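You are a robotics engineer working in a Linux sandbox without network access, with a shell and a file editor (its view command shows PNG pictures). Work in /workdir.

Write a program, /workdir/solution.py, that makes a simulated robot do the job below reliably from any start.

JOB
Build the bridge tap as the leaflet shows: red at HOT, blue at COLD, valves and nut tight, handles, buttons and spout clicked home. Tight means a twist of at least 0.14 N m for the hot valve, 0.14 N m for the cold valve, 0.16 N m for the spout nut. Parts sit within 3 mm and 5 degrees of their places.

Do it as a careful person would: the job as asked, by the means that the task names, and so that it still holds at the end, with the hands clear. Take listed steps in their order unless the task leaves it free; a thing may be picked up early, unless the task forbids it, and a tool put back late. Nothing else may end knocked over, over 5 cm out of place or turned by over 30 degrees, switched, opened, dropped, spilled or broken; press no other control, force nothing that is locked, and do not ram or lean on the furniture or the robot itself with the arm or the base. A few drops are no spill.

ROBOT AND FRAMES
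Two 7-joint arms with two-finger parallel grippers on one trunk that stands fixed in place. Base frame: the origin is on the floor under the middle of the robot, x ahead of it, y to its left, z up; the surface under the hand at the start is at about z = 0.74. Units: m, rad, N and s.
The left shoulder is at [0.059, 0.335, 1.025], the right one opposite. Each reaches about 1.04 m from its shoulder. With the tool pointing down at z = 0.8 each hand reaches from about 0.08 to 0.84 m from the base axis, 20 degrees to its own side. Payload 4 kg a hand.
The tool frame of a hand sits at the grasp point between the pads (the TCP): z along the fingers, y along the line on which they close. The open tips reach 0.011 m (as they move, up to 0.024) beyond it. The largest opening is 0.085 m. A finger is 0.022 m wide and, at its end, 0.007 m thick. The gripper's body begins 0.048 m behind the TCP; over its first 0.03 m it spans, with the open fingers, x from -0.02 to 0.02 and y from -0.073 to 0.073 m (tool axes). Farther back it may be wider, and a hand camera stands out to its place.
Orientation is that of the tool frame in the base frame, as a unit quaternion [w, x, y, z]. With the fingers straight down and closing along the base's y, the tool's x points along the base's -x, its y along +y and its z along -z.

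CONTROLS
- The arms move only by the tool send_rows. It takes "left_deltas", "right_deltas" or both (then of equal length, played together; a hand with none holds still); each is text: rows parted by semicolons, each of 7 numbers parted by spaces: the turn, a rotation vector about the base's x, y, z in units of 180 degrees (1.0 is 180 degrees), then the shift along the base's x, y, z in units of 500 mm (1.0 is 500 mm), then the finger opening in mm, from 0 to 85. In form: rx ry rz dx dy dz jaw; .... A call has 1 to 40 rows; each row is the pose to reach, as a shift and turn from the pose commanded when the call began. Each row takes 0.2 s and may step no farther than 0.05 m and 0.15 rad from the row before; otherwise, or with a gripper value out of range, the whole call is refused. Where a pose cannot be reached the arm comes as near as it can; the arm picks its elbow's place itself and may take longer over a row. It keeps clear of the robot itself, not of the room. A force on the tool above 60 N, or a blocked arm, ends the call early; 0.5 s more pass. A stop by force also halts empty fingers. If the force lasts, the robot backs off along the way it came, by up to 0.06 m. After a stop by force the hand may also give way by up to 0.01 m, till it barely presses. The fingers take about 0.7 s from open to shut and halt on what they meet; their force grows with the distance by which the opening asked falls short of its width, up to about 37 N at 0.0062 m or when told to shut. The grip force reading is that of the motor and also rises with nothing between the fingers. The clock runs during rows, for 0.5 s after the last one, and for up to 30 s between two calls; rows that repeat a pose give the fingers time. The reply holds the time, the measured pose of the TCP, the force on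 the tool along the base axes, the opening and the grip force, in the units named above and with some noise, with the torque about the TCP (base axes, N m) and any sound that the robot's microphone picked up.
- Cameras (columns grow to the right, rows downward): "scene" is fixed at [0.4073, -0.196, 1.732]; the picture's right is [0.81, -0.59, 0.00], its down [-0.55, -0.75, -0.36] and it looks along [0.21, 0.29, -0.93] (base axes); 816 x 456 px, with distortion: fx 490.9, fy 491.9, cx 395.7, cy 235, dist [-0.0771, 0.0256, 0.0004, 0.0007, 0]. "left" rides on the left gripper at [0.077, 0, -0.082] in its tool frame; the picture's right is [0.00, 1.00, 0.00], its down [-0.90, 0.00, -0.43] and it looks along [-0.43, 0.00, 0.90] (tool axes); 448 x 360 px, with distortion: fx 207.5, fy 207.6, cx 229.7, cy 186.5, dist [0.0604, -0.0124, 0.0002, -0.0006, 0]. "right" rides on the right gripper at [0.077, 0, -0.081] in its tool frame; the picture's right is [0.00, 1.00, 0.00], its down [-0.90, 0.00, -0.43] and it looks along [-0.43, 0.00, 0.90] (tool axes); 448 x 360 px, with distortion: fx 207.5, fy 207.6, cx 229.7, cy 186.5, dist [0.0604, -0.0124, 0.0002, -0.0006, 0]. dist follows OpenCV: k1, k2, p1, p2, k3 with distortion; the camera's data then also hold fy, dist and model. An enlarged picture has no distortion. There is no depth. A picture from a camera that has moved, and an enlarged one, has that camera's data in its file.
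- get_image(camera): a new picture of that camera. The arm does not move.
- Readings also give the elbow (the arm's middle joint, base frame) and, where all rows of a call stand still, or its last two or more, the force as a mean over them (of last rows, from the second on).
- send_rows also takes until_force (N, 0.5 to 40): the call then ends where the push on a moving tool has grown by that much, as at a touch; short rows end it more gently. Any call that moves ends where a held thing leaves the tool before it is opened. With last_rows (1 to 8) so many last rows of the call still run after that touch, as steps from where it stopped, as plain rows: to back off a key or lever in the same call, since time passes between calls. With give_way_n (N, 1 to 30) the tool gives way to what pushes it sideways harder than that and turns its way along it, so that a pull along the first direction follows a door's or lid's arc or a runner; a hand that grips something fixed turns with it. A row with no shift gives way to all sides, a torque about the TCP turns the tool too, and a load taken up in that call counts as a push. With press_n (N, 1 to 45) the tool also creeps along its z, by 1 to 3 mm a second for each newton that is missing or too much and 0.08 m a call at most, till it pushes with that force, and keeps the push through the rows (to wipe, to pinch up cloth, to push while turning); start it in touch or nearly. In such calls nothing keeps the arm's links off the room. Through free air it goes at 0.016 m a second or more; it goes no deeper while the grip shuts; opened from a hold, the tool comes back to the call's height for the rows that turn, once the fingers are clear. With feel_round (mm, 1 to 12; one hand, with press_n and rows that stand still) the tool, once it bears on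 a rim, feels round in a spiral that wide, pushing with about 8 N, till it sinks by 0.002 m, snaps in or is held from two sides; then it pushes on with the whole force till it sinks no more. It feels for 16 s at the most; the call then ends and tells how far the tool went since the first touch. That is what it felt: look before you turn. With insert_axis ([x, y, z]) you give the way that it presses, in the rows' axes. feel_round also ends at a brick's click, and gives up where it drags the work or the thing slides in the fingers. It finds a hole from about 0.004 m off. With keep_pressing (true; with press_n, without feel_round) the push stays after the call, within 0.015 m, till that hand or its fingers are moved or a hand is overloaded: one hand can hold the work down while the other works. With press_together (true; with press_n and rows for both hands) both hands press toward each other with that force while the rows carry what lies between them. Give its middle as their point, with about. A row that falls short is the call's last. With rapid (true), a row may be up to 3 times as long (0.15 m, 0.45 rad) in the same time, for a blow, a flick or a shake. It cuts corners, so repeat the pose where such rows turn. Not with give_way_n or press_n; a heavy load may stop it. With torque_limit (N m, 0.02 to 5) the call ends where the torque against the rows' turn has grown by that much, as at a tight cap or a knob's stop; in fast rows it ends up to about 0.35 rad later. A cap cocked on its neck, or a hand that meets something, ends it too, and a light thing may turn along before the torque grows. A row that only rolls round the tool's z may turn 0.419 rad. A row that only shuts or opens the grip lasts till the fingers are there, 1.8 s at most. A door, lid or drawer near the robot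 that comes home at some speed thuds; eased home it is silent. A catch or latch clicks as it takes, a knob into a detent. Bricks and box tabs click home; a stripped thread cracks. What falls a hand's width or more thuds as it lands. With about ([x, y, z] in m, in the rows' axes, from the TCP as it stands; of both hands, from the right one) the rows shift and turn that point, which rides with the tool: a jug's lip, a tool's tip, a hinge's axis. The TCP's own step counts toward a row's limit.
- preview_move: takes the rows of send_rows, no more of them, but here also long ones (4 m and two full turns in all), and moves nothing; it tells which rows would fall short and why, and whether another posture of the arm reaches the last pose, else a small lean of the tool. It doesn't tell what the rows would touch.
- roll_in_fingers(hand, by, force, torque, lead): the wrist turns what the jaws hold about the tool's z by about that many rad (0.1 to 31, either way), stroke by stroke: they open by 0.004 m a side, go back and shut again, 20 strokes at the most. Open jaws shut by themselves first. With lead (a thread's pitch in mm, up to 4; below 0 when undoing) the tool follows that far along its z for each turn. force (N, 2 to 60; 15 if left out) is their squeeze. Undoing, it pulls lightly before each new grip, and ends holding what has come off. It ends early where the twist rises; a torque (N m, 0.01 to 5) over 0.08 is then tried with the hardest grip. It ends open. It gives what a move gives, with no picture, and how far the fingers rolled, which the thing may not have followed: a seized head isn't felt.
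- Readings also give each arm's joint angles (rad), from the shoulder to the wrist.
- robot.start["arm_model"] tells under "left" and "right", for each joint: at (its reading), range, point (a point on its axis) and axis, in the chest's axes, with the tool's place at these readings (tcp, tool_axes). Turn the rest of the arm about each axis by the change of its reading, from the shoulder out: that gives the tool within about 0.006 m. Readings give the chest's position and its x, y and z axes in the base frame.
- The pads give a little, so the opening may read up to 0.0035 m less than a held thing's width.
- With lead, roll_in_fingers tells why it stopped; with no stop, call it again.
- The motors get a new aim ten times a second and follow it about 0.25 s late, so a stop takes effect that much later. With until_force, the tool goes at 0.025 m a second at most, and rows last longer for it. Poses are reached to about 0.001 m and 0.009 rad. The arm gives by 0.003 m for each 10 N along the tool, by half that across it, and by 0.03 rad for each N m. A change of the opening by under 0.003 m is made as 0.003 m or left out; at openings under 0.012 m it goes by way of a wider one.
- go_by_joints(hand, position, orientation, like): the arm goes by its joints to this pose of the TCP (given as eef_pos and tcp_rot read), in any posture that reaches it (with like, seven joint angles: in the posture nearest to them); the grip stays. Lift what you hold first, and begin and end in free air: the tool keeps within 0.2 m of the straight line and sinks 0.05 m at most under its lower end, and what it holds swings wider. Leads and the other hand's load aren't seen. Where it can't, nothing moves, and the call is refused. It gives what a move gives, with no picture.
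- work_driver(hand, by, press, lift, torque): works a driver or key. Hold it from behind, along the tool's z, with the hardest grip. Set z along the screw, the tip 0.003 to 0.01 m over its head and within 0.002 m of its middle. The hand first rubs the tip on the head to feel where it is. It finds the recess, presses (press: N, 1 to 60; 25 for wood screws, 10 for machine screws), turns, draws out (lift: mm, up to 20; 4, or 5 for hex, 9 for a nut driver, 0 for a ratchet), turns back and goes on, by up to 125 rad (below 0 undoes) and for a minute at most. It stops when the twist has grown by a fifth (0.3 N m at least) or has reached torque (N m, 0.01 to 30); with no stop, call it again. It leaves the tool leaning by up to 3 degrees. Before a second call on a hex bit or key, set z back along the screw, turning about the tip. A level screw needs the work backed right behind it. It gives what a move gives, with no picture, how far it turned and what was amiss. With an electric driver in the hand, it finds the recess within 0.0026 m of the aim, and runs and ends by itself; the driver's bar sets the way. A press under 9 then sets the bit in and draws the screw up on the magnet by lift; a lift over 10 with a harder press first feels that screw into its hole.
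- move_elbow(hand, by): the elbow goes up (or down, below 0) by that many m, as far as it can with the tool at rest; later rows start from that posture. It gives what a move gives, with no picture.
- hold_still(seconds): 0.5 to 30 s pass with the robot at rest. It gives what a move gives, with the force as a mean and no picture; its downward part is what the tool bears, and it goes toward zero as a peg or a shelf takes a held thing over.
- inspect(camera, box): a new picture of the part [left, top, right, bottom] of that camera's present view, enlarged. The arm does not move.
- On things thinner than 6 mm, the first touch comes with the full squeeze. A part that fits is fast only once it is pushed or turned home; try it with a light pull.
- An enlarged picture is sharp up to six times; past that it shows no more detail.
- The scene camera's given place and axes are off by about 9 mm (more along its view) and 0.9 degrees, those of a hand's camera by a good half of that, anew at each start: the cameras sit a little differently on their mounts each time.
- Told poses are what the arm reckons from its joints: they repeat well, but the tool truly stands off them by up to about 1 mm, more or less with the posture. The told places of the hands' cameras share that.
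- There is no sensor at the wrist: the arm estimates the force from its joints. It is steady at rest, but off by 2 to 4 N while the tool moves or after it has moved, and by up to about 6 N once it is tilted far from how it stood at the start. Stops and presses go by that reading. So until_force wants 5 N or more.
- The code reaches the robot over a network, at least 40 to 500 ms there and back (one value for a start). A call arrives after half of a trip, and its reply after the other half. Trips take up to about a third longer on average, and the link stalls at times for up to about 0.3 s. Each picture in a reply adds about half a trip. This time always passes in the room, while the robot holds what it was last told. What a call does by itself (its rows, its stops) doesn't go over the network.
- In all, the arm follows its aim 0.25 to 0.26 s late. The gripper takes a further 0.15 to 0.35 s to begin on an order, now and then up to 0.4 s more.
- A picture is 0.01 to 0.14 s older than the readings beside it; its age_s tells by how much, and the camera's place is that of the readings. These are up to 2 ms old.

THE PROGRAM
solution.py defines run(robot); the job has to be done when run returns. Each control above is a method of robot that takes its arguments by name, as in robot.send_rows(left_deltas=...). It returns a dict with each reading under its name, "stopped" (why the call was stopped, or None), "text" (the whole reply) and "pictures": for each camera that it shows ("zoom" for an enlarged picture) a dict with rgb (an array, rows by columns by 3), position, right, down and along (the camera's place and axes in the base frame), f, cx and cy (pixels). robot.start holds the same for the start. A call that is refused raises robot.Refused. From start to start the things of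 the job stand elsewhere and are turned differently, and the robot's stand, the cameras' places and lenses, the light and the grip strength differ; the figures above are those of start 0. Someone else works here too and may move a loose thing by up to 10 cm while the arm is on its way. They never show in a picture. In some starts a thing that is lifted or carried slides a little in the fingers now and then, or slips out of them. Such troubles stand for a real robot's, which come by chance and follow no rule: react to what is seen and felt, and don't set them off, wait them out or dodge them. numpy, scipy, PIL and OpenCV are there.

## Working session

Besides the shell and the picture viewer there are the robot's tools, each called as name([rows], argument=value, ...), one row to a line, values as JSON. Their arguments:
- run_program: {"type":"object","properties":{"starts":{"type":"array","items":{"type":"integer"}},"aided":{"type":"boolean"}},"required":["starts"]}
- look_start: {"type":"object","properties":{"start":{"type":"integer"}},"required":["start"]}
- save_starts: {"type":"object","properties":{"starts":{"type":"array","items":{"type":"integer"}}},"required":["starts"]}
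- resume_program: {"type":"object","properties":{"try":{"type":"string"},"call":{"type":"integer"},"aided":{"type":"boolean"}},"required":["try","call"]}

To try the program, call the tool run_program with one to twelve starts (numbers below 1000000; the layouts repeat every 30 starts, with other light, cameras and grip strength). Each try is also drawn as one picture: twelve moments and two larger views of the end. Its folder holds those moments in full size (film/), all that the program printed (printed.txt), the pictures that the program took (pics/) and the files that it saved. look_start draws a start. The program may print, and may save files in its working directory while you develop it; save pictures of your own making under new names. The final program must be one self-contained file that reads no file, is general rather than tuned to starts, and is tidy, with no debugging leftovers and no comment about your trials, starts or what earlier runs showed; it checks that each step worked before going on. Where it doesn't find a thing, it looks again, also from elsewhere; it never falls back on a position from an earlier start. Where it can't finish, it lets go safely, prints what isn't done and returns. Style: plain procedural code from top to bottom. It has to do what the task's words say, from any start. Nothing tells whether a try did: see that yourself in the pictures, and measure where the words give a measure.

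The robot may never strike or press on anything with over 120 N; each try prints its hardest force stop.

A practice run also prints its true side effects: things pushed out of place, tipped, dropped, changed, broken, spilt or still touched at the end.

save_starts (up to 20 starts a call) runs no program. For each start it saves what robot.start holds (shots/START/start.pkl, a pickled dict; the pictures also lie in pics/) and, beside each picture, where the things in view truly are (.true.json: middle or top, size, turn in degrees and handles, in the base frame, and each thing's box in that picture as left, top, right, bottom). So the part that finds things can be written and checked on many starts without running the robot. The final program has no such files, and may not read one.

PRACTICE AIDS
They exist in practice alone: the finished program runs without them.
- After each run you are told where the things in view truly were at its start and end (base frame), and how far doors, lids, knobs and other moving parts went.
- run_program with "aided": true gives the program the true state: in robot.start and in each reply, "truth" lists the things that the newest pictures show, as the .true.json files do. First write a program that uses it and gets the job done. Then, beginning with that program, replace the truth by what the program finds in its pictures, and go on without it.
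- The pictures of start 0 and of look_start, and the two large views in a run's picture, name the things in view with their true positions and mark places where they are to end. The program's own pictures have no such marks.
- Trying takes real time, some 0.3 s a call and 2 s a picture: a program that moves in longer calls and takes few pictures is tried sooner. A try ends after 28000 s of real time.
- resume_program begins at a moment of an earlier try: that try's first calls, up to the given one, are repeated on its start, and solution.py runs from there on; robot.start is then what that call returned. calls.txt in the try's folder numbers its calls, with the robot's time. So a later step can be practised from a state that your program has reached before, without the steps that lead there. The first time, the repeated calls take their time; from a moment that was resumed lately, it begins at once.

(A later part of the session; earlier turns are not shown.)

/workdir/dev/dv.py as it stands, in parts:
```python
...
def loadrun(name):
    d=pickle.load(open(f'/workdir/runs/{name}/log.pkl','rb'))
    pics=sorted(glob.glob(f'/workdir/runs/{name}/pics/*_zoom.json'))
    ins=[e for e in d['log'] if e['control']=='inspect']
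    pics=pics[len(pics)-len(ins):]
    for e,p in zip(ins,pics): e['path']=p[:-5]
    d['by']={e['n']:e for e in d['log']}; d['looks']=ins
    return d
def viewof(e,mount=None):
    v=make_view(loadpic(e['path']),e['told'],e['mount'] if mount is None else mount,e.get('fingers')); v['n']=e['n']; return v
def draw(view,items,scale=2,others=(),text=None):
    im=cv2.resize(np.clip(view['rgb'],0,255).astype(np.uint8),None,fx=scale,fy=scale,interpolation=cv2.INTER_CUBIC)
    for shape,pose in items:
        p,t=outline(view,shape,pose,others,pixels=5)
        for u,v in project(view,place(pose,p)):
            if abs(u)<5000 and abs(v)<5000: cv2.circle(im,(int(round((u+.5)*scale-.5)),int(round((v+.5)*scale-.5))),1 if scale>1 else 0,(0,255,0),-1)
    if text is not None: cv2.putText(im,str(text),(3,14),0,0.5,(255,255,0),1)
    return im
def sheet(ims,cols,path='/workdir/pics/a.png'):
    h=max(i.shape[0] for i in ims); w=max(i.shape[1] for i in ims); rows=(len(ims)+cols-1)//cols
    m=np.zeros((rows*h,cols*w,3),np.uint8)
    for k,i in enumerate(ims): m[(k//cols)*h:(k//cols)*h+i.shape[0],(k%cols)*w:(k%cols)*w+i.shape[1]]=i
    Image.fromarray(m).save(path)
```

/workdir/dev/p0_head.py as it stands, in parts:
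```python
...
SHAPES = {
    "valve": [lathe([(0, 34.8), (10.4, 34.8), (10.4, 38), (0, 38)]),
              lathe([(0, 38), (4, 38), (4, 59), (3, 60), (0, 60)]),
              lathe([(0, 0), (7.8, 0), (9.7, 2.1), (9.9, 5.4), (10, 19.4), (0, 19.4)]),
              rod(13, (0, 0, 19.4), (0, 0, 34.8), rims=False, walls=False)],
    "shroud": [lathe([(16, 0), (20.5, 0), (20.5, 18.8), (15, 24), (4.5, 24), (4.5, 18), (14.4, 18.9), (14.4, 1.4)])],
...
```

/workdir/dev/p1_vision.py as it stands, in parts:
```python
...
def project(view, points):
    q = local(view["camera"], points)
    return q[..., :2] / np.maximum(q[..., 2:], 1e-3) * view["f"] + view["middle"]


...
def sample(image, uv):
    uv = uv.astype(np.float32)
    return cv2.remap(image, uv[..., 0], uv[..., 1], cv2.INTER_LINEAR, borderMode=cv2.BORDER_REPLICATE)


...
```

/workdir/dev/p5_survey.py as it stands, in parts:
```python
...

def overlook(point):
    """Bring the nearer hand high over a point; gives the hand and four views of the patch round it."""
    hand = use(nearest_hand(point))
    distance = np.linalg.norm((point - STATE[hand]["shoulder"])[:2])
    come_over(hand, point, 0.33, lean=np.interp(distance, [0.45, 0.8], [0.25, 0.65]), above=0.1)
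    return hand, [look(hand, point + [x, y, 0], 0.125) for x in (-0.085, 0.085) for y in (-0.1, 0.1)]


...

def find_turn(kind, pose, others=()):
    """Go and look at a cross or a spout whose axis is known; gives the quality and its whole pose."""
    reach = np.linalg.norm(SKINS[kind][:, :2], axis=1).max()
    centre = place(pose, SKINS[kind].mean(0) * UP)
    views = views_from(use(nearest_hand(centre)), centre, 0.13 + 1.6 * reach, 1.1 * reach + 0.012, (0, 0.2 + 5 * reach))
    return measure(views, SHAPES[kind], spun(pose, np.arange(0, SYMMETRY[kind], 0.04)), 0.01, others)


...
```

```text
  plan True ('left', 'lean 0.06 cam 0.06 tilt 0.06 twist -0.05') cpu 0.2
  close_look   #404 864s button q 0.97 [765.1 180.6 767.8] tilt 0>0 yaw -0.0 | [0.765, 0.18, 0.775] 0.767 y-90.0 t0
  sight_held1  #409 871s button q 0.82 [625.   97.7 889. ] tilt 0>0 yaw -15.4 | [0.626, 0.097, 0.898] 0.89 y-106.0 t0
  sight_site   #410 871s site   q 0.59 [664.2  75.2 751.8] tilt 0>0 yaw -0.1 | [0.665, 0.0, 0.792] 0.751 y-90.0 t0
  sight_held1  #412 874s button q 0.90 [664.6  75.3 874. ] tilt 0>0 yaw -15.4 | [0.665, 0.074, 0.882] 0.874 y-106.0 t0
  press 8 foot ['111.2'] #415 879s left [0.6643, 0.0748, 0.8961] F [-3.5, 1.6, 7.4] w 0.0217
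  sight_placed #420 885s button q 0.89 [664.5  75.4 861.3] tilt 0>-0 yaw -0.2 | [0.665, 0.075, 0.868] 0.86 y-108.0 t0
  press 15 foot [] #423 891s left [0.6651, 0.0746, 0.8994] F [-2.5, 2.4, 14.3] w 0.0
  press 25 foot [] #424 893s left [0.6651, 0.0746, 0.8991] F [-5.6, 4.0, 24.5] w 0.0
   ! #425 895s ['press', 'press'] {'heard': 'snap'}
  press 35 foot [] #425 895s left [0.6645, 0.0747, 0.8979] F [-10.9, 7.2, 32.7] w 0.0
  sight_placed #429 899s button q 0.81 [664.7  75.7 859.8] tilt 0>-0 yaw -0.2 | [0.665, 0.075, 0.867] 0.859 y-108.0 t0
PART 10 spout None #429 899s
  plan True ('right', 'lean 0.80 cam 0.72 tilt 0.82 twist -0.01') cpu 0.3
  close_look   #435 909s spout  q 0.76 [ 819.6 -132.1  752.2] tilt 2>89 yaw 89.3 | [0.821, -0.074, 0.828] 0.748 y179.0 t2
  sight_held1  #444 930s spout  q 0.75 [664.7   1.8 861. ] tilt 0>0 yaw -179.8 | [0.611, 0.001, 0.938] 0.86 y-90.0 t0
  sight_site   #444 930s site   q 0.79 [664.7  -2.7 751.4] tilt 1>71 yaw -0.2 | [0.665, 0.0, 0.792] 0.751 y-90.0 t0
  press 8 foot ['61.4'] #448 939s right [0.6681, -0.011, 0.8753] F [-1.9, -1.0, 6.3] w 0.0181
  press 15 foot ['61.2'] #449 941s right [0.6681, -0.0112, 0.8751] F [-3.7, -2.4, 13.9] w 0.0181
  press 25 foot ['61.1'] #450 943s right [0.6681, -0.0115, 0.8749] F [-5.8, -4.1, 22.9] w 0.0181
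   ! #451 945s ['press', 'press'] {'heard': 'snap'}
  press 35 foot ['60.0'] #451 945s right [0.6677, -0.0112, 0.8737] F [-9.2, -6.2, 33.0] w 0.0181
  sight_placed #458 955s spout  q 0.70 [665.1  -0.8 811.8] tilt 0>0 yaw 180.0 | [0.611, 0.0, 0.889] 0.811 y-90.0 t0
END #459 960s +++++++++++

start 39: the program ran to its end; ended at 718 s after 427 calls; force stops 0; side effects: none; picture: runs/022_start39/film.png
truly, at the start (base frame, m): valve shroud middle [0.595, 0.27, 0.763], turned -90.0 degrees; valve shroud middle [0.675, 0.27, 0.763], turned -90.0 degrees; bearing ring middle [0.755, 0.27, 0.755], turned -90.0 degrees; hot valve middle [0.66, 0.18, 0.783], turned -90.0 degrees; hot handle middle [0.595, -0.28, 0.764], turned -90.0 degrees; hot button middle [0.765, 0.18, 0.775], turned -90.0 degrees; cold valve middle [0.595, 0.18, 0.783], turned -90.0 degrees; cold handle middle [0.695, -0.28, 0.764], turned -70.0 degrees; cold button middle [0.715, 0.18, 0.775], turned -90.0 degrees; spout nut middle [0.57, -0.185, 0.759], turned -90.0 degrees; swivel spout middle [0.82, -0.074, 0.828], turned 180.0 degrees; tap body middle [0.665, 0.0, 0.792], turned -90.0 degrees; tap board middle [0.685, 0.0, 0.761], turned -90.0 degrees
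truly, at the end (base frame, m): valve shroud middle [0.666, -0.076, 0.825], turned -120.0 degrees; valve shroud middle [0.666, 0.075, 0.825], turned -120.0 degrees; bearing ring middle [0.665, 0.0, 0.821], turned -120.0 degrees; hot valve middle [0.665, 0.075, 0.823], turned -105.0 degrees; hot handle middle [0.665, 0.075, 0.852], turned -89.0 degrees; hot button middle [0.665, 0.075, 0.867], turned -105.0 degrees; cold valve middle [0.665, -0.075, 0.823], turned -104.0 degrees; cold handle middle [0.665, -0.075, 0.852], turned -91.0 degrees; cold button middle [0.665, -0.075, 0.867], turned -134.0 degrees; spout nut middle [0.665, 0.0, 0.833], turned -75.0 degrees; swivel spout middle [0.611, 0.0, 0.889], turned -91.0 degrees
0.868] 0.86 y-134.0 t0
  press 15 foot [] #365 630s right [0.6657, -0.0748, 0.8991] F [-4.5, -1.9, 14.0] w 0.0
  press 25 foot [] #366 631s right [0.6656, -0.0745, 0.8989] F [-6.2, -3.1, 25.1] w 0.0
   ! #367 633s ['press', 'press'] {'heard': 'snap'}
  press 35 foot [] #367 633s right [0.6652, -0.0747, 0.8979] F [-11.2, -5.1, 34.3] w 0.0
  sight_placed #371 636s button q 0.92 [664.6 -75.6 859.3] tilt 0>0 yaw 0.1 | [0.665, -0.075, 0.867] 0.859 y-134.0 t0
PART 9 button red #371 636s
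  plan True ('left', 'lean 0.06 cam 0.06 tilt 0.06 twist -0.05') cpu 0.2
  close_look   #377 645s button q 0.97 [764.7 180.  767.3] tilt 0>0 yaw -0.0 | [0.765, 0.18, 0.775] 0.767 y-90.0 t0
  sight_held1  #382 651s button q 0.79 [624.6  96.9 889.6] tilt 0>0 yaw -14.8 | [0.625, 0.096, 0.898] 0.89 y-105.0 t0
  sight_site   #383 651s site   q 0.71 [665.1  75.  751.3] tilt 0>0 yaw 0.0 | [0.665, 0.0, 0.792] 0.751 y-90.0 t0
  sight_held1  #385 653s button q 0.86 [665.   74.9 873.3] tilt 1>0 yaw -14.8 | [0.666, 0.075, 0.882] 0.874 y-105.0 t0
  press 8 foot ['107.9'] #387 656s left [0.6648, 0.0752, 0.8925] F [-2.9, 0.7, 7.9] w 0.0216
  sight_placed #392 661s button q 0.86 [665.4  74.5 860.8] tilt 0>0 yaw 0.1 | [0.665, 0.075, 0.868] 0.86 y-105.0 t0
  press 15 foot [] #395 666s left [0.6659, 0.074, 0.8995] F [-4.7, -0.3, 15.0] w 0.0
  press 25 foot [] #396 667s left [0.6658, 0.074, 0.8993] F [-6.3, 1.2, 24.7] w 0.0
   ! #397 669s ['press', 'press'] {'heard': 'snap'}
  press 35 foot [] #397 669s left [0.6657, 0.0741, 0.8983] F [-11.5, 4.3, 34.6] w 0.0
  sight_placed #401 672s button q 0.92 [665.1  74.8 859.3] tilt 0>0 yaw 0.1 | [0.665, 0.075, 0.867] 0.859 y-105.0 t0
PART 10 spout None #401 672s
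  plan True ('right', 'lean 0.70 cam 0.64 tilt 0.69 twist 0.00') cpu 0.3
  close_look   #407 681s spout  q 0.80 [ 819.4 -131.   751.9] tilt 2>80 yaw 89.9 | [0.821, -0.074, 0.828] 0.748 y180.0 t2
  sight_held1  #416 698s spout  q 0.73 [665.7   0.1 860.8] tilt 0>0 yaw -179.4 | [0.612, 0.0, 0.937] 0.86 y-90.0 t0
  sight_site   #416 698s site   q 0.78 [665.4   0.2 752.1] tilt 0>-0 yaw 0.1 | [0.665, 0.0, 0.792] 0.751 y-90.0 t0
  press 8 foot ['62.3'] #418 704s right [0.6677, -0.0102, 0.8761] F [-3.3, -3.9, 6.5] w 0.0179
   ! #419 706s ['press', 'press'] {'heard': 'snap'}
  press 15 foot ['61.4'] #419 706s right [0.6675, -0.0099, 0.8752] F [-4.8, -5.1, 12.6] w 0.0179
  sight_placed #426 714s spout  q 0.76 [664.3  -0.1 812. ] tilt 0>0 yaw 179.7 | [0.611, 0.0, 0.889] 0.811 y-91.0 t0
END #427 718s +++++++++++

start 40: the program ran to its end; ended at 705 s after 418 calls; force stops 0; side effects: none; picture: runs/022_start40/film.png
truly, at the start (base frame, m): valve shroud middle [0.595, 0.27, 0.763], turned -90.0 degrees; valve shroud middle [0.675, 0.27, 0.763], turned -90.0 degrees; bearing ring middle [0.755, 0.27, 0.755], turned -90.0 degrees; hot valve middle [0.66, 0.18, 0.783], turned -90.0 degrees; hot handle middle [0.595, -0.28, 0.764], turned -90.0 degrees; hot button middle [0.765, 0.18, 0.775], turned -90.0 degrees; cold valve middle [0.595, 0.18, 0.783], turned -90.0 degrees; cold handle middle [0.695, -0.28, 0.764], turned -70.0 degrees; cold button middle [0.715, 0.18, 0.775], turned -90.0 degrees; spout nut middle [0.57, -0.185, 0.759], turned -90.0 degrees; swivel spout middle [0.82, -0.073, 0.828], turned 180.0 degrees; tap body middle [0.665, 0.0, 0.792], turned -90.0 degrees; tap board middle [0.685, 0.0, 0.761], turned -90.0 degrees
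truly, at the end (base frame, m): valve shroud middle [0.665, 0.075, 0.825], turned -124.0 degrees; valve shroud middle [0.665, -0.076, 0.825], turned -120.0 degrees; bearing ring middle [0.666, 0.0, 0.821], turned -110.0 degrees; hot valve middle [0.665, 0.075, 0.823], turned -90.0 degrees; hot handle middle [0.665, 0.075, 0.852], turned -90.0 degrees; hot button middle [0.665, 0.075, 0.867], turned -105.0 degrees; cold valve middle [0.665, -0.075, 0.823], turned -105.0 degrees; cold handle middle [0.665, -0.075, 0.852], turned -90.0 degrees; cold button middle [0.665, -0.075, 0.867], turned -136.0 degrees; spout nut middle [0.665, 0.0, 0.833], turned -73.0 degrees; swivel spout middle [0.611, 0.0, 0.889], turned -90.0 degrees
 25 foot [] #353 613s right [0.6659, -0.0738, 0.8997] F [-6.3, -1.8, 24.5] w 0.0
   ! #354 615s ['press', 'press'] {'heard': 'snap'}
  press 35 foot [] #354 615s right [0.6656, -0.0739, 0.8984] F [-9.9, -3.9, 35.0] w 0.0
  sight_placed #358 618s button q 0.84 [665.6 -74.5 859.3] tilt 0>-0 yaw -0.2 | [0.665, -0.075, 0.867] 0.859 y-136.0 t0
PART 9 button red #358 618s
  plan True ('left', 'lean 0.06 cam 0.06 tilt 0.06 twist -0.05') cpu 0.2
  close_look   #364 626s button q 0.92 [764.7 181.2 767.3] tilt 0>0 yaw -0.0 | [0.765, 0.18, 0.775] 0.767 y-90.0 t0
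  sight_held1  #369 632s button q 0.74 [626.7  98.5 889.7] tilt 1>-0 yaw -15.2 | [0.627, 0.097, 0.898] 0.89 y-105.0 t0
  sight_site   #370 632s site   q 0.55 [664.9  76.1 751.3] tilt 0>-0 yaw 0.1 | [0.665, 0.0, 0.792] 0.751 y-90.0 t0
  sight_held1  #372 633s button q 0.74 [664.4  75.3 873.2] tilt 1>26 yaw -15.2 | [0.665, 0.074, 0.882] 0.874 y-105.0 t1
  press 8 foot ['107.6'] #374 636s left [0.6647, 0.0758, 0.8928] F [-0.5, -0.5, 8.3] w 0.0216
  sight_placed #379 641s button q 0.90 [665.1  75.7 859. ] tilt 0>0 yaw -0.2 | [0.666, 0.075, 0.868] 0.86 y-105.0 t0
  press 15 foot [] #382 645s left [0.665, 0.0756, 0.899] F [-3.5, -0.2, 14.9] w 0.0
   ! #383 646s ['press', 'press'] {'heard': 'snap'}
  press 25 foot [] #383 646s left [0.6647, 0.0758, 0.8977] F [-6.9, 2.5, 24.5] w 0.0
  sight_placed #387 650s button q 0.79 [665.1  75.8 859.3] tilt 0>-0 yaw -0.2 | [0.665, 0.075, 0.867] 0.859 y-105.0 t0
PART 10 spout None #387 650s
  plan True ('right', 'lean 0.80 cam 0.72 tilt 0.82 twist 0.02') cpu 0.3
  close_look   #393 657s spout  q 0.81 [ 820.8 -129.9  753.2] tilt 2>82 yaw 89.6 | [0.821, -0.073, 0.828] 0.748 y180.0 t2
  sight_held4  #402 674s spout  q 0.71 [665.1   2.2 858.6] tilt 0>0 yaw 179.8 | [0.61, 0.001, 0.936] 0.858 y-90.0 t0
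  sight_site   #402 674s site   q 0.74 [667.9   1.7 751.3] tilt 1>-151 yaw -0.2 | [0.665, 0.0, 0.792] 0.751 y-90.0 t0
  press 8 foot ['61.5'] #407 688s right [0.6689, -0.0093, 0.8759] F [1.0, -1.3, 7.2] w 0.0181
  press 15 foot ['61.5'] #408 690s right [0.6689, -0.0095, 0.8758] F [1.0, -1.2, 13.4] w 0.0181
  press 25 foot ['61.2'] #409 691s right [0.6689, -0.0097, 0.8755] F [-0.2, -3.7, 23.4] w 0.0181
   ! #410 693s ['press', 'press'] {'heard': 'snap'}
  press 35 foot ['60.3'] #410 693s right [0.6688, -0.0096, 0.8746] F [-6.0, -6.3, 33.1] w 0.0181
  sight_placed #417 700s spout  q 0.74 [665.6   0.2 812.5] tilt 0>0 yaw 179.7 | [0.611, 0.0, 0.889] 0.811 y-90.0 t0
END #418 705s +++++++++++

start 41: the program ran to its end; ended at 742 s after 416 calls; force stops 0; side effects: none; picture: runs/022_start41/film.png
truly, at the start (base frame, m): valve shroud middle [0.595, 0.27, 0.763], turned -90.0 degrees; valve shroud middle [0.675, 0.27, 0.763], turned -90.0 degrees; bearing ring middle [0.755, 0.27, 0.755], turned -90.0 degrees; hot valve middle [0.66, 0.18, 0.783], turned -90.0 degrees; hot handle middle [0.595, -0.28, 0.764], turned -90.0 degrees; hot button middle [0.765, 0.18, 0.775], turned -90.0 degrees; cold valve middle [0.595, 0.18, 0.783], turned -90.0 degrees; cold handle middle [0.695, -0.28, 0.764], turned -70.0 degrees; cold button middle [0.715, 0.18, 0.775], turned -90.0 degrees; spout nut middle [0.57, -0.185, 0.759], turned -90.0 degrees; swivel spout middle [0.82, -0.073, 0.828], turned 180.0 degrees; tap body middle [0.665, 0.0, 0.792], turned -90.0 degrees; tap board middle [0.685, 0.0, 0.761], turned -90.0 degrees
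truly, at the end (base frame, m): valve shroud middle [0.666, 0.075, 0.825], turned -113.0 degrees; valve shroud middle [0.666, -0.075, 0.825], turned -120.0 degrees; bearing ring middle [0.666, 0.001, 0.821], turned -120.0 degrees; hot valve middle [0.666, 0.075, 0.823], turned -103.0 degrees; hot handle middle [0.666, 0.075, 0.852], turned -90.0 degrees; hot button middle [0.666, 0.075, 0.867], turned -109.0 degrees; cold valve middle [0.665, -0.075, 0.823], turned -104.0 degrees; cold handle middle [0.665, -0.075, 0.852], turned -90.0 degrees; cold button middle [0.665, -0.075, 0.867], turned -134.0 degrees; spout nut middle [0.665, 0.0, 0.833], turned -73.0 degrees; swivel spout middle [0.611, 0.0, 0.889], turned -90.0 degrees
 [0.667, -0.076, 0.8998] F [-2.4, -1.7, 14.6] w 0.0
   ! #354 648s ['press', 'press'] {'heard': 'snap'}
  press 25 foot [] #354 648s right [0.6665, -0.076, 0.8987] F [-5.3, -2.8, 23.3] w 0.0
  sight_placed #358 651s button q 0.93 [665.6 -75.9 860.2] tilt 0>0 yaw 0.5 | [0.665, -0.075, 0.867] 0.859 y-134.0 t0
PART 9 button red #358 651s
  plan True ('left', 'lean 0.06 cam 0.06 tilt 0.06 twist -0.05') cpu 0.2
  close_look   #364 660s button q 0.91 [764.9 180.3 768.2] tilt 0>-0 yaw 0.0 | [0.765, 0.18, 0.775] 0.767 y-90.0 t0
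  sight_held1  #369 666s button q 0.82 [624.2  95.4 890.1] tilt 1>-0 yaw -14.7 | [0.625, 0.095, 0.898] 0.89 y-105.0 t0
  sight_site   #370 666s site   q 0.58 [665.4  75.4 752.2] tilt 0>0 yaw 0.7 | [0.665, 0.0, 0.792] 0.751 y-90.0 t0
  sight_held1  #372 668s button q 0.87 [665.6  76.  874.4] tilt 1>-0 yaw -14.6 | [0.667, 0.075, 0.882] 0.874 y-105.0 t1
  press 8 foot ['111.3'] #374 671s left [0.6663, 0.0759, 0.8971] F [-3.3, 2.7, 7.5] w 0.0216
  sight_placed #379 676s button q 0.87 [665.3  75.5 861.7] tilt 0>-0 yaw 0.5 | [0.665, 0.075, 0.868] 0.86 y-109.0 t0
  press 15 foot [] #382 681s left [0.6661, 0.0747, 0.9002] F [-3.2, -0.3, 14.8] w 0.0
   ! #383 682s ['press', 'press'] {'heard': 'snap'}
  press 25 foot [] #383 682s left [0.6656, 0.0747, 0.8992] F [-5.8, 1.2, 24.1] w 0.0
  sight_placed #387 686s button q 0.91 [665.7  75.7 860.2] tilt 0>0 yaw 0.5 | [0.665, 0.075, 0.867] 0.859 y-109.0 t0
PART 10 spout None #387 686s
  plan True ('right', 'lean 0.70 cam 0.64 tilt 0.71 twist 0.00') cpu 0.3
  close_look   #393 694s spout  q 0.88 [ 820.1 -131.3  755.5] tilt 2>87 yaw 89.8 | [0.821, -0.073, 0.828] 0.748 y180.0 t2
  sight_held4  #402 712s spout  q 0.67 [666.    3.2 858.1] tilt 1>-0 yaw -179.2 | [0.612, 0.001, 0.936] 0.858 y-90.0 t0
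   SLID [-0.2  0.6  3.9] [0.5 0.6 0.2]
  sight_site   #402 712s site   q 0.65 [666.9   2.4 751.9] tilt 1>-0 yaw 0.5 | [0.665, 0.0, 0.792] 0.751 y-90.0 t0
  press 8 foot ['59.9'] #405 724s right [0.6679, -0.0089, 0.8786] F [0.4, -2.9, 6.4] w 0.018
  press 15 foot ['59.8'] #406 726s right [0.6681, -0.0089, 0.8785] F [-2.2, -5.1, 13.1] w 0.018
  press 25 foot ['59.8'] #407 728s right [0.6682, -0.009, 0.8784] F [-4.6, -6.8, 23.4] w 0.018
   ! #408 729s ['press', 'press'] {'heard': 'snap'}
  press 35 foot ['58.4'] #408 729s right [0.6681, -0.0091, 0.877] F [-6.3, -9.1, 32.3] w 0.018
  sight_placed #415 738s spout  q 0.79 [665.7  -1.7 812.2] tilt 0>0 yaw 179.7 | [0.611, 0.0, 0.889] 0.811 y-90.0 t0
END #416 742s +++++++++++
```

```bash
cd /workdir && mkdir -p dev/old/ctx7b && cp dev/p*.py dev/old/ctx7b/ && for s in 30 31 32 33 34 35 36 37 38 39 40 41; do echo "== $s"; grep -E "LOST|LOCATE|SLID|thud|release|None cpu" runs/022_start$s/printed.txt | head -9 | cut -c1-150; done; sed -n '/PART 10/,$p' runs/022_start35/printed.txt | head -16 | cut -c1-200
```

```text
== 30
   SLID [ 0.8 -0.1  0.7] [ 1.9 -2.5 -1.9]
== 31
== 32
   SLID [-1.9  0.1  2.1] [-0.2  1.7 -0. ]
   SLID [ 0.8 -0.3  4.5] [-0.4 -0.1 -0. ]
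   SLID [ 0.2 -0.1  1.9] [ 0.1  0.2 -0.8]
== 33
== 34
== 35
  LOST #158 367s shroud [0.674 0.27  0.763] ['take'] [0.0553, 0.0853]
  LOCATE #166 376s shroud [0.668 0.299 0.763] found cpu 3
  LOST #241 480s nut [ 0.582 -0.15   0.759] ['bring'] [0.0853, 0.0]
  LOCATE #249 489s nut [ 0.582 -0.15   0.759] found cpu 3
  LOST #454 832s spout [ 0.827 -0.073  0.859] ['put_down'] [0.0853, 0.018]
  LOCATE #472 855s spout [ 0.86  -0.101  0.763] found cpu 20
  plan True None cpu 0.1
  plan False None cpu 0.1
  LOST #472 855s spout [ 0.824 -0.106  0.763] ['lay_better'] [0.0853, 0.0853]
== 36
  LOST #235 462s nut [ 0.616 -0.048  0.771] ['bring'] [0.0851, 0.0]
  LOCATE #247 482s nut [ 0.542 -0.107  0.763] none cpu 9
  LOCATE #251 492s nut [ 0.547 -0.128  0.763] found cpu 4
  plan True None cpu 0.2
  release ('[643.7 269.8 773.8] tilt 91>180 yaw -91.3', 'tool tilt 0.35') cpu 0.2
  LOST #259 514s nut [0.636 0.27  0.751] ['put_down'] [0.0409, 0.0847]
  LOCATE #269 529s nut [0.638 0.245 0.763] found cpu 3
== 37
  LOST #223 443s nut [ 0.569 -0.184  0.758] ['take'] [0.0853, 0.0552]
  LOCATE #235 462s nut [ 0.572 -0.211  0.762] found cpu 6
   SLID [1.5 1.  0.2] [ 3.7 -1.7 -3.4]
== 38
  LOST #319 671s handle [ 0.595 -0.281  0.765] ['bring'] [0.0851, 0.0]
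  LOCATE #331 717s handle [ 0.595 -0.281  0.765] found cpu 56
== 39
== 40
   SLID [-2.1 -0.1  2.4] [-0.4  1.1 -0. ]
   SLID [-0.1  0.2  4.2] [-0.2  0.  -0.6]
== 41
   SLID [-0.3  0.3  2.5] [ 0.1 -0.1 -0.6]
   SLID [-0.2  0.6  3.9] [0.5 0.6 0.2]
PART 10 spout None #423 762s
  plan True ('right', 'lean 0.80 cam 0.72 tilt 0.83 twist -0.03') cpu 0.3
  close_look   #429 770s spout  q 0.88 [ 819.9 -130.5  753.5] tilt 2>89 yaw 89.0 | [0.821, -0.074, 0.828] 0.748 y179.0 t2
  sight_held4  #438 788s spout  q 0.37 [677.7 -24.5 870.6] tilt 24>103 yaw 175.8 | [0.608, 0.001, 0.913] 0.831 y-82.0 t11
  sight_held4  #445 804s spout  q 0.41 [669.5  -2.2 854.7] tilt 15>120 yaw 178.5 | [0.609, 0.002, 0.914] 0.833 y-83.0 t12
  sight_held4  #452 821s spout  q 0.38 [668.    2.  853.5] tilt 13>124 yaw 175.1 | [0.608, 0.001, 0.915] 0.834 y-83.0 t13
   ! #454 832s ['bring', 'put_down'] {'stopped': "stopped in row 4 (right hand): the force on the tool changed by as much as was asked; the commanded pose now lies on the row's line, as far along as t
  LOST #454 832s spout [ 0.827 -0.073  0.859] ['put_down'] [0.0853, 0.018]
  find_tap     #464 841s site   q 0.69 [665.8  -0.3 750.8] tilt 0>-0 yaw -0.1 | [0.666, 0.0, 0.792] 0.751 y-90.0 t0
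  CHANGES #468 849s [[0.919, 0.085], [0.86, -0.101]]
  CHANGES #468 849s [[0.853, -0.115], [0.698, 0.064], [0.644, 0.23], [0.598, -0.278]]
  best_pose    #472 855s spout  q 0.72 [ 834.1 -199.5  764.4] tilt 92>61 yaw 151.1 | [0.824, -0.105, 0.762] 0.747 y55.0 t92
  LOCATE #472 855s spout [ 0.86  -0.101  0.763] found cpu 20
  plan True None cpu 0.1
  plan False None cpu 0.1
  LOST #472 855s spout [ 0.824 -0.106  0.763] ['lay_better'] [0.0853, 0.0853]
```

```bash
cd /workdir && python3 - <<'E'
exec(open('/workdir/dev/dv.py').read())
d=loadrun('022_start35'); ims=[]
for n in range(428,456):
    e=d['by'][n]; r=e['reply']
    t=[(t['centre'],t['foot_top_z'],t['tilt'],t['yaw']) for t in e['truth'] or [] if t['name']=='swivel spout']
    print(n,e['control'],e['tag'][-3:],r.get('right_eef_pos'),r.get('right_force'),r.get('right_grip_width'),r.get('right_grip_force'),t[:1])
for e in d['looks']:
    if e.get('hand') and 429<=e['n']<=445 :
        f=e['fits'] or next(x['fits'] for x in d['looks'] if x['n']>e['n'] and x.get('fits'))
        ims.append(draw(viewof(e),[(SHAPES['spout'],f[0][3])],1,text=e['n']))
sheet(ims[:4],4)
E
```

```text
428 send_rows ['travel', 'go', 'send'] [0.7719, -0.139, 0.852] [0.1, 2.2, 2.1] 0.0333 0.0 []
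429 inspect ['close_look', 'look', 'look'] None None None None [([0.821, -0.074, 0.828], [0.748, 0.908], 2, 179.0)]
430 send_rows ['go_exactly', 'go', 'send'] [0.8104, -0.1312, 0.8165] [-0.1, 1.6, 2.0] 0.0333 0.0 []
431 send_rows ['close_on', 'nudge', 'send'] [0.8104, -0.1313, 0.8163] [-0.2, 1.4, 1.9] 0.018 49.0 []
432 send_rows ['lift', 'go', 'send'] [0.81, -0.1299, 0.8587] [0.1, 4.9, 3.3] 0.018 49.0 []
433 send_rows ['travel', 'go', 'send'] [0.6666, -0.0093, 0.9278] [-0.2, 3.7, 10.9] 0.018 49.1 []
434 send_rows ['travel', 'go', 'send'] [0.6665, -0.0089, 0.9276] [-0.1, 4.3, 10.3] 0.018 48.6 []
435 inspect ['views_from', 'look', 'look'] None None None None [([0.608, 0.001, 0.913], [0.831, 0.995], 11, -82.0)]
436 send_rows ['travel', 'go', 'send'] [0.6665, -0.0088, 0.9276] [-0.1, 4.2, 10.3] 0.018 48.8 []
437 inspect ['views_from', 'look', 'look'] None None None None [([0.608, 0.001, 0.913], [0.831, 0.995], 11, -82.0)]
438 send_rows ['travel', 'go', 'send'] [0.6665, -0.0088, 0.9275] [0.1, 4.3, 10.2] 0.018 48.6 []
439 send_rows ['lift', 'go', 'send'] [0.6671, -0.0119, 0.9592] [0.2, 1.9, -2.5] 0.018 49.0 []
440 send_rows ['travel', 'go', 'send'] [0.6671, -0.0091, 0.9277] [0.5, 2.1, 7.7] 0.018 48.6 []
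441 send_rows ['travel', 'go', 'send'] [0.6671, -0.009, 0.9277] [0.1, 2.3, 8.3] 0.018 48.8 []
442 inspect ['views_from', 'look', 'look'] None None None None [([0.609, 0.002, 0.914], [0.833, 0.995], 11, -83.0)]
443 send_rows ['travel', 'go', 'send'] [0.6672, -0.0088, 0.9276] [0.2, 2.3, 8.4] 0.018 48.9 []
444 inspect ['views_from', 'look', 'look'] None None None None [([0.609, 0.002, 0.914], [0.833, 0.995], 12, -83.0)]
445 send_rows ['travel', 'go', 'send'] [0.6672, -0.0087, 0.9275] [0.3, 2.3, 8.4] 0.018 48.5 []
446 send_rows ['lift', 'go', 'send'] [0.6675, -0.01, 0.9613] [1.1, 1.1, -0.9] 0.018 48.6 []
447 send_rows ['travel', 'go', 'send'] [0.6665, -0.0098, 0.928] [-0.3, 2.5, 7.9] 0.018 48.5 []
448 send_rows ['travel', 'go', 'send'] [0.6666, -0.0097, 0.9279] [-0.1, 2.9, 8.0] 0.018 49.0 []
449 inspect ['views_from', 'look', 'look'] None None None None [([0.608, 0.001, 0.915], [0.834, 0.996], 13, -83.0)]
450 send_rows ['travel', 'go', 'send'] [0.6667, -0.0096, 0.9279] [0.3, 3.2, 7.3] 0.018 49.1 []
451 inspect ['views_from', 'look', 'look'] None None None None [([0.608, 0.001, 0.915], [0.834, 0.996], 13, -83.0)]
452 send_rows ['travel', 'go', 'send'] [0.6669, -0.0095, 0.9278] [0.7, 3.3, 7.1] 0.018 48.8 []
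453 send_rows ['travel', 'go', 'send'] [0.8149, -0.1302, 0.8702] [-1.2, -0.1, 16.2] 0.018 48.9 []
454 send_rows ['put_down', 'nudge', 'send'] [0.8178, -0.1295, 0.869] [-0.3, 2.2, 1.3] 0.018 49.3 []
455 send_rows ['let_go', 'nudge', 'send'] [0.818, -0.13, 0.8689] [-0.4, 2.0, 1.6] 0.0328 0.1 []
```

View /workdir/pics/a.png

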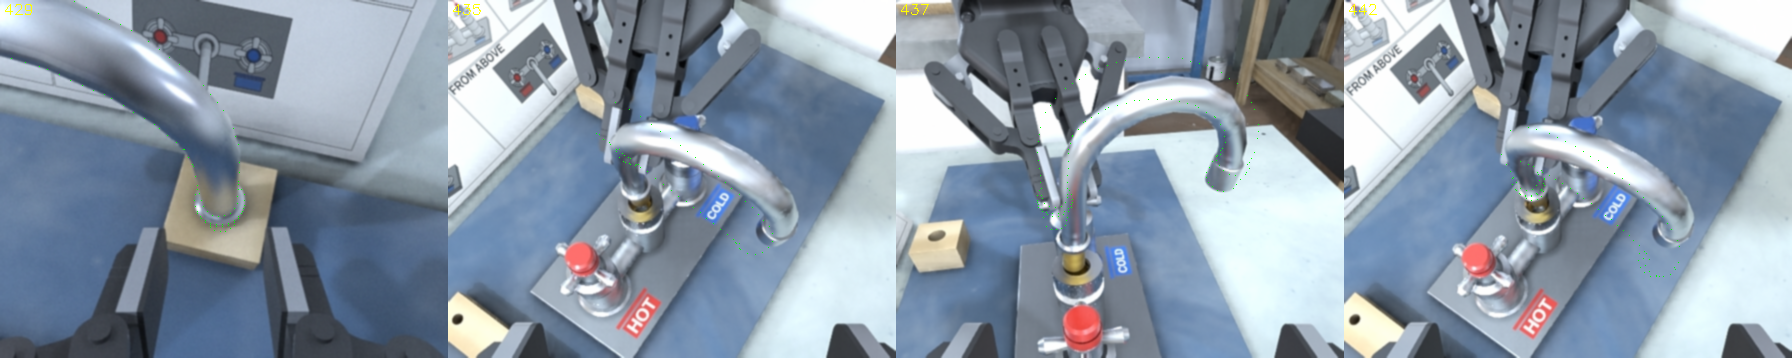

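```bash
cd /workdir && for s in 16 24; do sed -n '/PART 10/,$p' runs/019_start$s/printed.txt | head -9 | cut -c1-170; done; python3 - <<'E'
exec(open('/workdir/dev/dv.py').read())
for name,lo,hi in (('022_start35',236,242),('022_start36',230,236),('022_start38',315,320)):
    d=loadrun(name); print(name)
    for n in range(lo,hi):
        e=d['by'][n]; r=e['reply']
        print(n,e['control'],e['tag'][-4:-1],r.get('right_eef_pos'),r.get('right_force'),r.get('right_grip_width'),str(r.get('stopped'))[:60])
E
```

```text
PART 10 spout None #417 719s
  plan True ('right', 'lean 0.80 cam 0.72 tilt 0.79 twist -0.00') cpu 0.2
  close_look   #423 727s spout  q 0.79 [ 820.4 -130.9  751.7] tilt 2>85 yaw 88.5 | [0.821, -0.074, 0.828] 0.748 y179.0 t2
  sight_held4  #428 736s spout  q 0.00 [632.2 -43.1 866.4] tilt 0>-0 yaw 179.8 | [0.578, -0.044, 0.945] 0.867 y-89.0 t0
  sight_held4  #431 739s spout  q 0.00 [632.6 -43.5 866.4] tilt 0>-0 yaw 179.9 | [0.579, -0.044, 0.945] 0.867 y-89.0 t0
  sight_held4  #434 743s spout  q 0.00 [632.9 -43.6 866.6] tilt 0>-0 yaw 179.9 | [0.579, -0.045, 0.945] 0.867 y-89.0 t0
  LOST #436 751s spout [ 0.822 -0.074  0.826] ['put_down'] [0.0851, 0.0179]
  find_tap     #446 760s site   q 0.75 [665.9   0.3 751.2] tilt 0>-0 yaw -0.1 | [0.666, 0.0, 0.792] 0.751 y-90.0 t0
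  find_tap     #447 760s site   q 0.72 [666.    0.3 751.2] tilt 0>-0 yaw -0.1 | [0.666, 0.0, 0.792] 0.751 y-90.0 t0
PART 10 spout None #387 695s
  plan True ('right', 'lean 0.80 cam 0.72 tilt 0.80 twist -0.00') cpu 0.2
  close_look   #393 703s spout  q 0.70 [ 821.3 -130.2  751.1] tilt 2>97 yaw 87.5 | [0.821, -0.073, 0.828] 0.748 y179.0 t2
  sight_held1  #398 712s spout  q 0.72 [633.  -44.4 867.3] tilt 0>-0 yaw 178.8 | [0.579, -0.046, 0.944] 0.866 y-88.0 t0
   SLID [ 0.5 -0.2 -1.5] [-0.8 -0.1  0.7]
  sight_site   #399 712s site   q 0.47 [665.9  -0.6 750.8] tilt 0>-0 yaw -0.0 | [0.666, 0.0, 0.792] 0.751 y-90.0 t0
  sight_held1  #401 715s spout  q 0.74 [666.2  -0.6 851.9] tilt 0>-0 yaw 179.6 | [0.612, -0.003, 0.926] 0.848 y-87.0 t0
   SLID [ 2.1 -0.2 -2.1] [-0.4  0.   0. ]
  press 8 foot ['65.4'] #404 722s right [0.6688, -0.0092, 0.8742] F [-3.1, 1.1, 5.9] w 0.018
022_start35
236 send_rows ['approach', 'travel', 'go'] [0.5689, -0.1836, 0.8082] [0.6, 0.7, 1.0] 0.0553 None
237 inspect ['take', 'close_look', 'look'] None None None None
238 send_rows ['close_on', 'go_exactly', 'go'] [0.5688, -0.1852, 0.7775] [-0.7, 1.3, 0.5] 0.0553 None
239 send_rows ['take', 'close_on', 'nudge'] [0.5689, -0.1853, 0.7777] [-0.9, 1.1, 0.2] 0.0395 None
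240 send_rows ['bring', 'lift', 'go'] [0.5695, -0.1854, 0.7871] [0.0, 1.5, -1.2] 0.0395 None
241 send_rows ['line_up', 'travel', 'go'] [0.5816, -0.1501, 0.8458] [-0.4, 0.7, -1.1] 0.0 stopped in row 4 (right hand): the held thing left the tool;
022_start36
230 send_rows ['approach', 'travel', 'go'] [0.5699, -0.1842, 0.8084] [-2.3, 1.7, 0.0] 0.0553 None
231 inspect ['take', 'close_look', 'look'] None None None None
232 send_rows ['close_on', 'go_exactly', 'go'] [0.5693, -0.1856, 0.7777] [-0.8, 0.9, 0.7] 0.0553 None
233 send_rows ['take', 'close_on', 'nudge'] [0.5693, -0.1854, 0.7781] [-0.6, 1.0, 0.3] 0.0395 None
234 send_rows ['bring', 'lift', 'go'] [0.5689, -0.1857, 0.7878] [-0.2, 0.7, -1.1] 0.0395 None
235 send_rows ['line_up', 'travel', 'go'] [0.6162, -0.0486, 0.8784] [-1.1, 1.1, -0.7] 0.0 stopped in row 8 (right hand): the held thing left the tool;
022_start38
315 inspect ['take', 'close_look', 'look'] None None None None
316 send_rows ['close_on', 'go_exactly', 'go'] [0.594, -0.2813, 0.795] [0.7, 0.0, 1.9] 0.0376 None
317 send_rows ['take', 'close_on', 'nudge'] [0.594, -0.281, 0.795] [0.8, 0.2, 2.3] 0.0239 None
318 send_rows ['bring', 'lift', 'go'] [0.594, -0.2812, 0.805] [-0.6, -0.1, -0.3] 0.0239 None
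319 send_rows ['line_up', 'travel', 'go'] [0.5942, -0.2814, 0.9053] [0.2, 0.0, 0.3] 0.0 stopped in row 4 (right hand): the held thing left the tool;
```

```bash
cd /workdir && python3 - <<'E'
exec(open('/workdir/dev/dv.py').read())
d=loadrun('022_start31')
def ortho(e,x0,x1,y0,y1,z,s=3):
    v=viewof(e); X,Y=np.mgrid[x1:x0:-0.001/s,y1:y0:-0.001/s]
    im=np.clip(sample(v['rgb'],project(v,np.dstack([X,Y,np.full_like(X,z)]))),0,255).astype(np.uint8).copy()
    for x in np.arange(np.ceil(x0*50)/50,x1,.02): r=int((x1-x)*1000*s); cv2.line(im,(0,r),(im.shape[1],r),(0,255,0),1); cv2.putText(im,'%.2f'%x,(0,r-2),0,.4,(255,255,0),1)
    for y in np.arange(np.ceil(y0*50)/50,y1,.02): c=int((y1-y)*1000*s); cv2.line(im,(c,0),(c,im.shape[0]),(0,255,0),1); cv2.putText(im,'%.2f'%y,(c+2,12),0,.4,(255,255,0),1)
    return im
es=[e for e in d['looks'] if 'overlook' in e['tag'] and 'survey' in e['tag']]
print([(e['n'],e['point'].round(2).tolist()) for e in es])
sp=[e for e in d['looks'] if 'find_turn' in e['tag']][-1]
sheet([ortho(es[0],.54,.72,.13,.23,.773),ortho(es[2],.68,.86,.13,.23,.773),ortho(sp,.76,.88,-.18,-.08,.781)],3)
E
```

```text
[(34, [0.6, 0.08, 0.77]), (35, [0.6, 0.28, 0.77]), (36, [0.77, 0.08, 0.77]), (37, [0.77, 0.28, 0.77]), (47, [0.6, -0.28, 0.77]), (48, [0.6, -0.08, 0.77]), (49, [0.77, -0.28, 0.77]), (50, [0.77, -0.08, 0.77])]
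```

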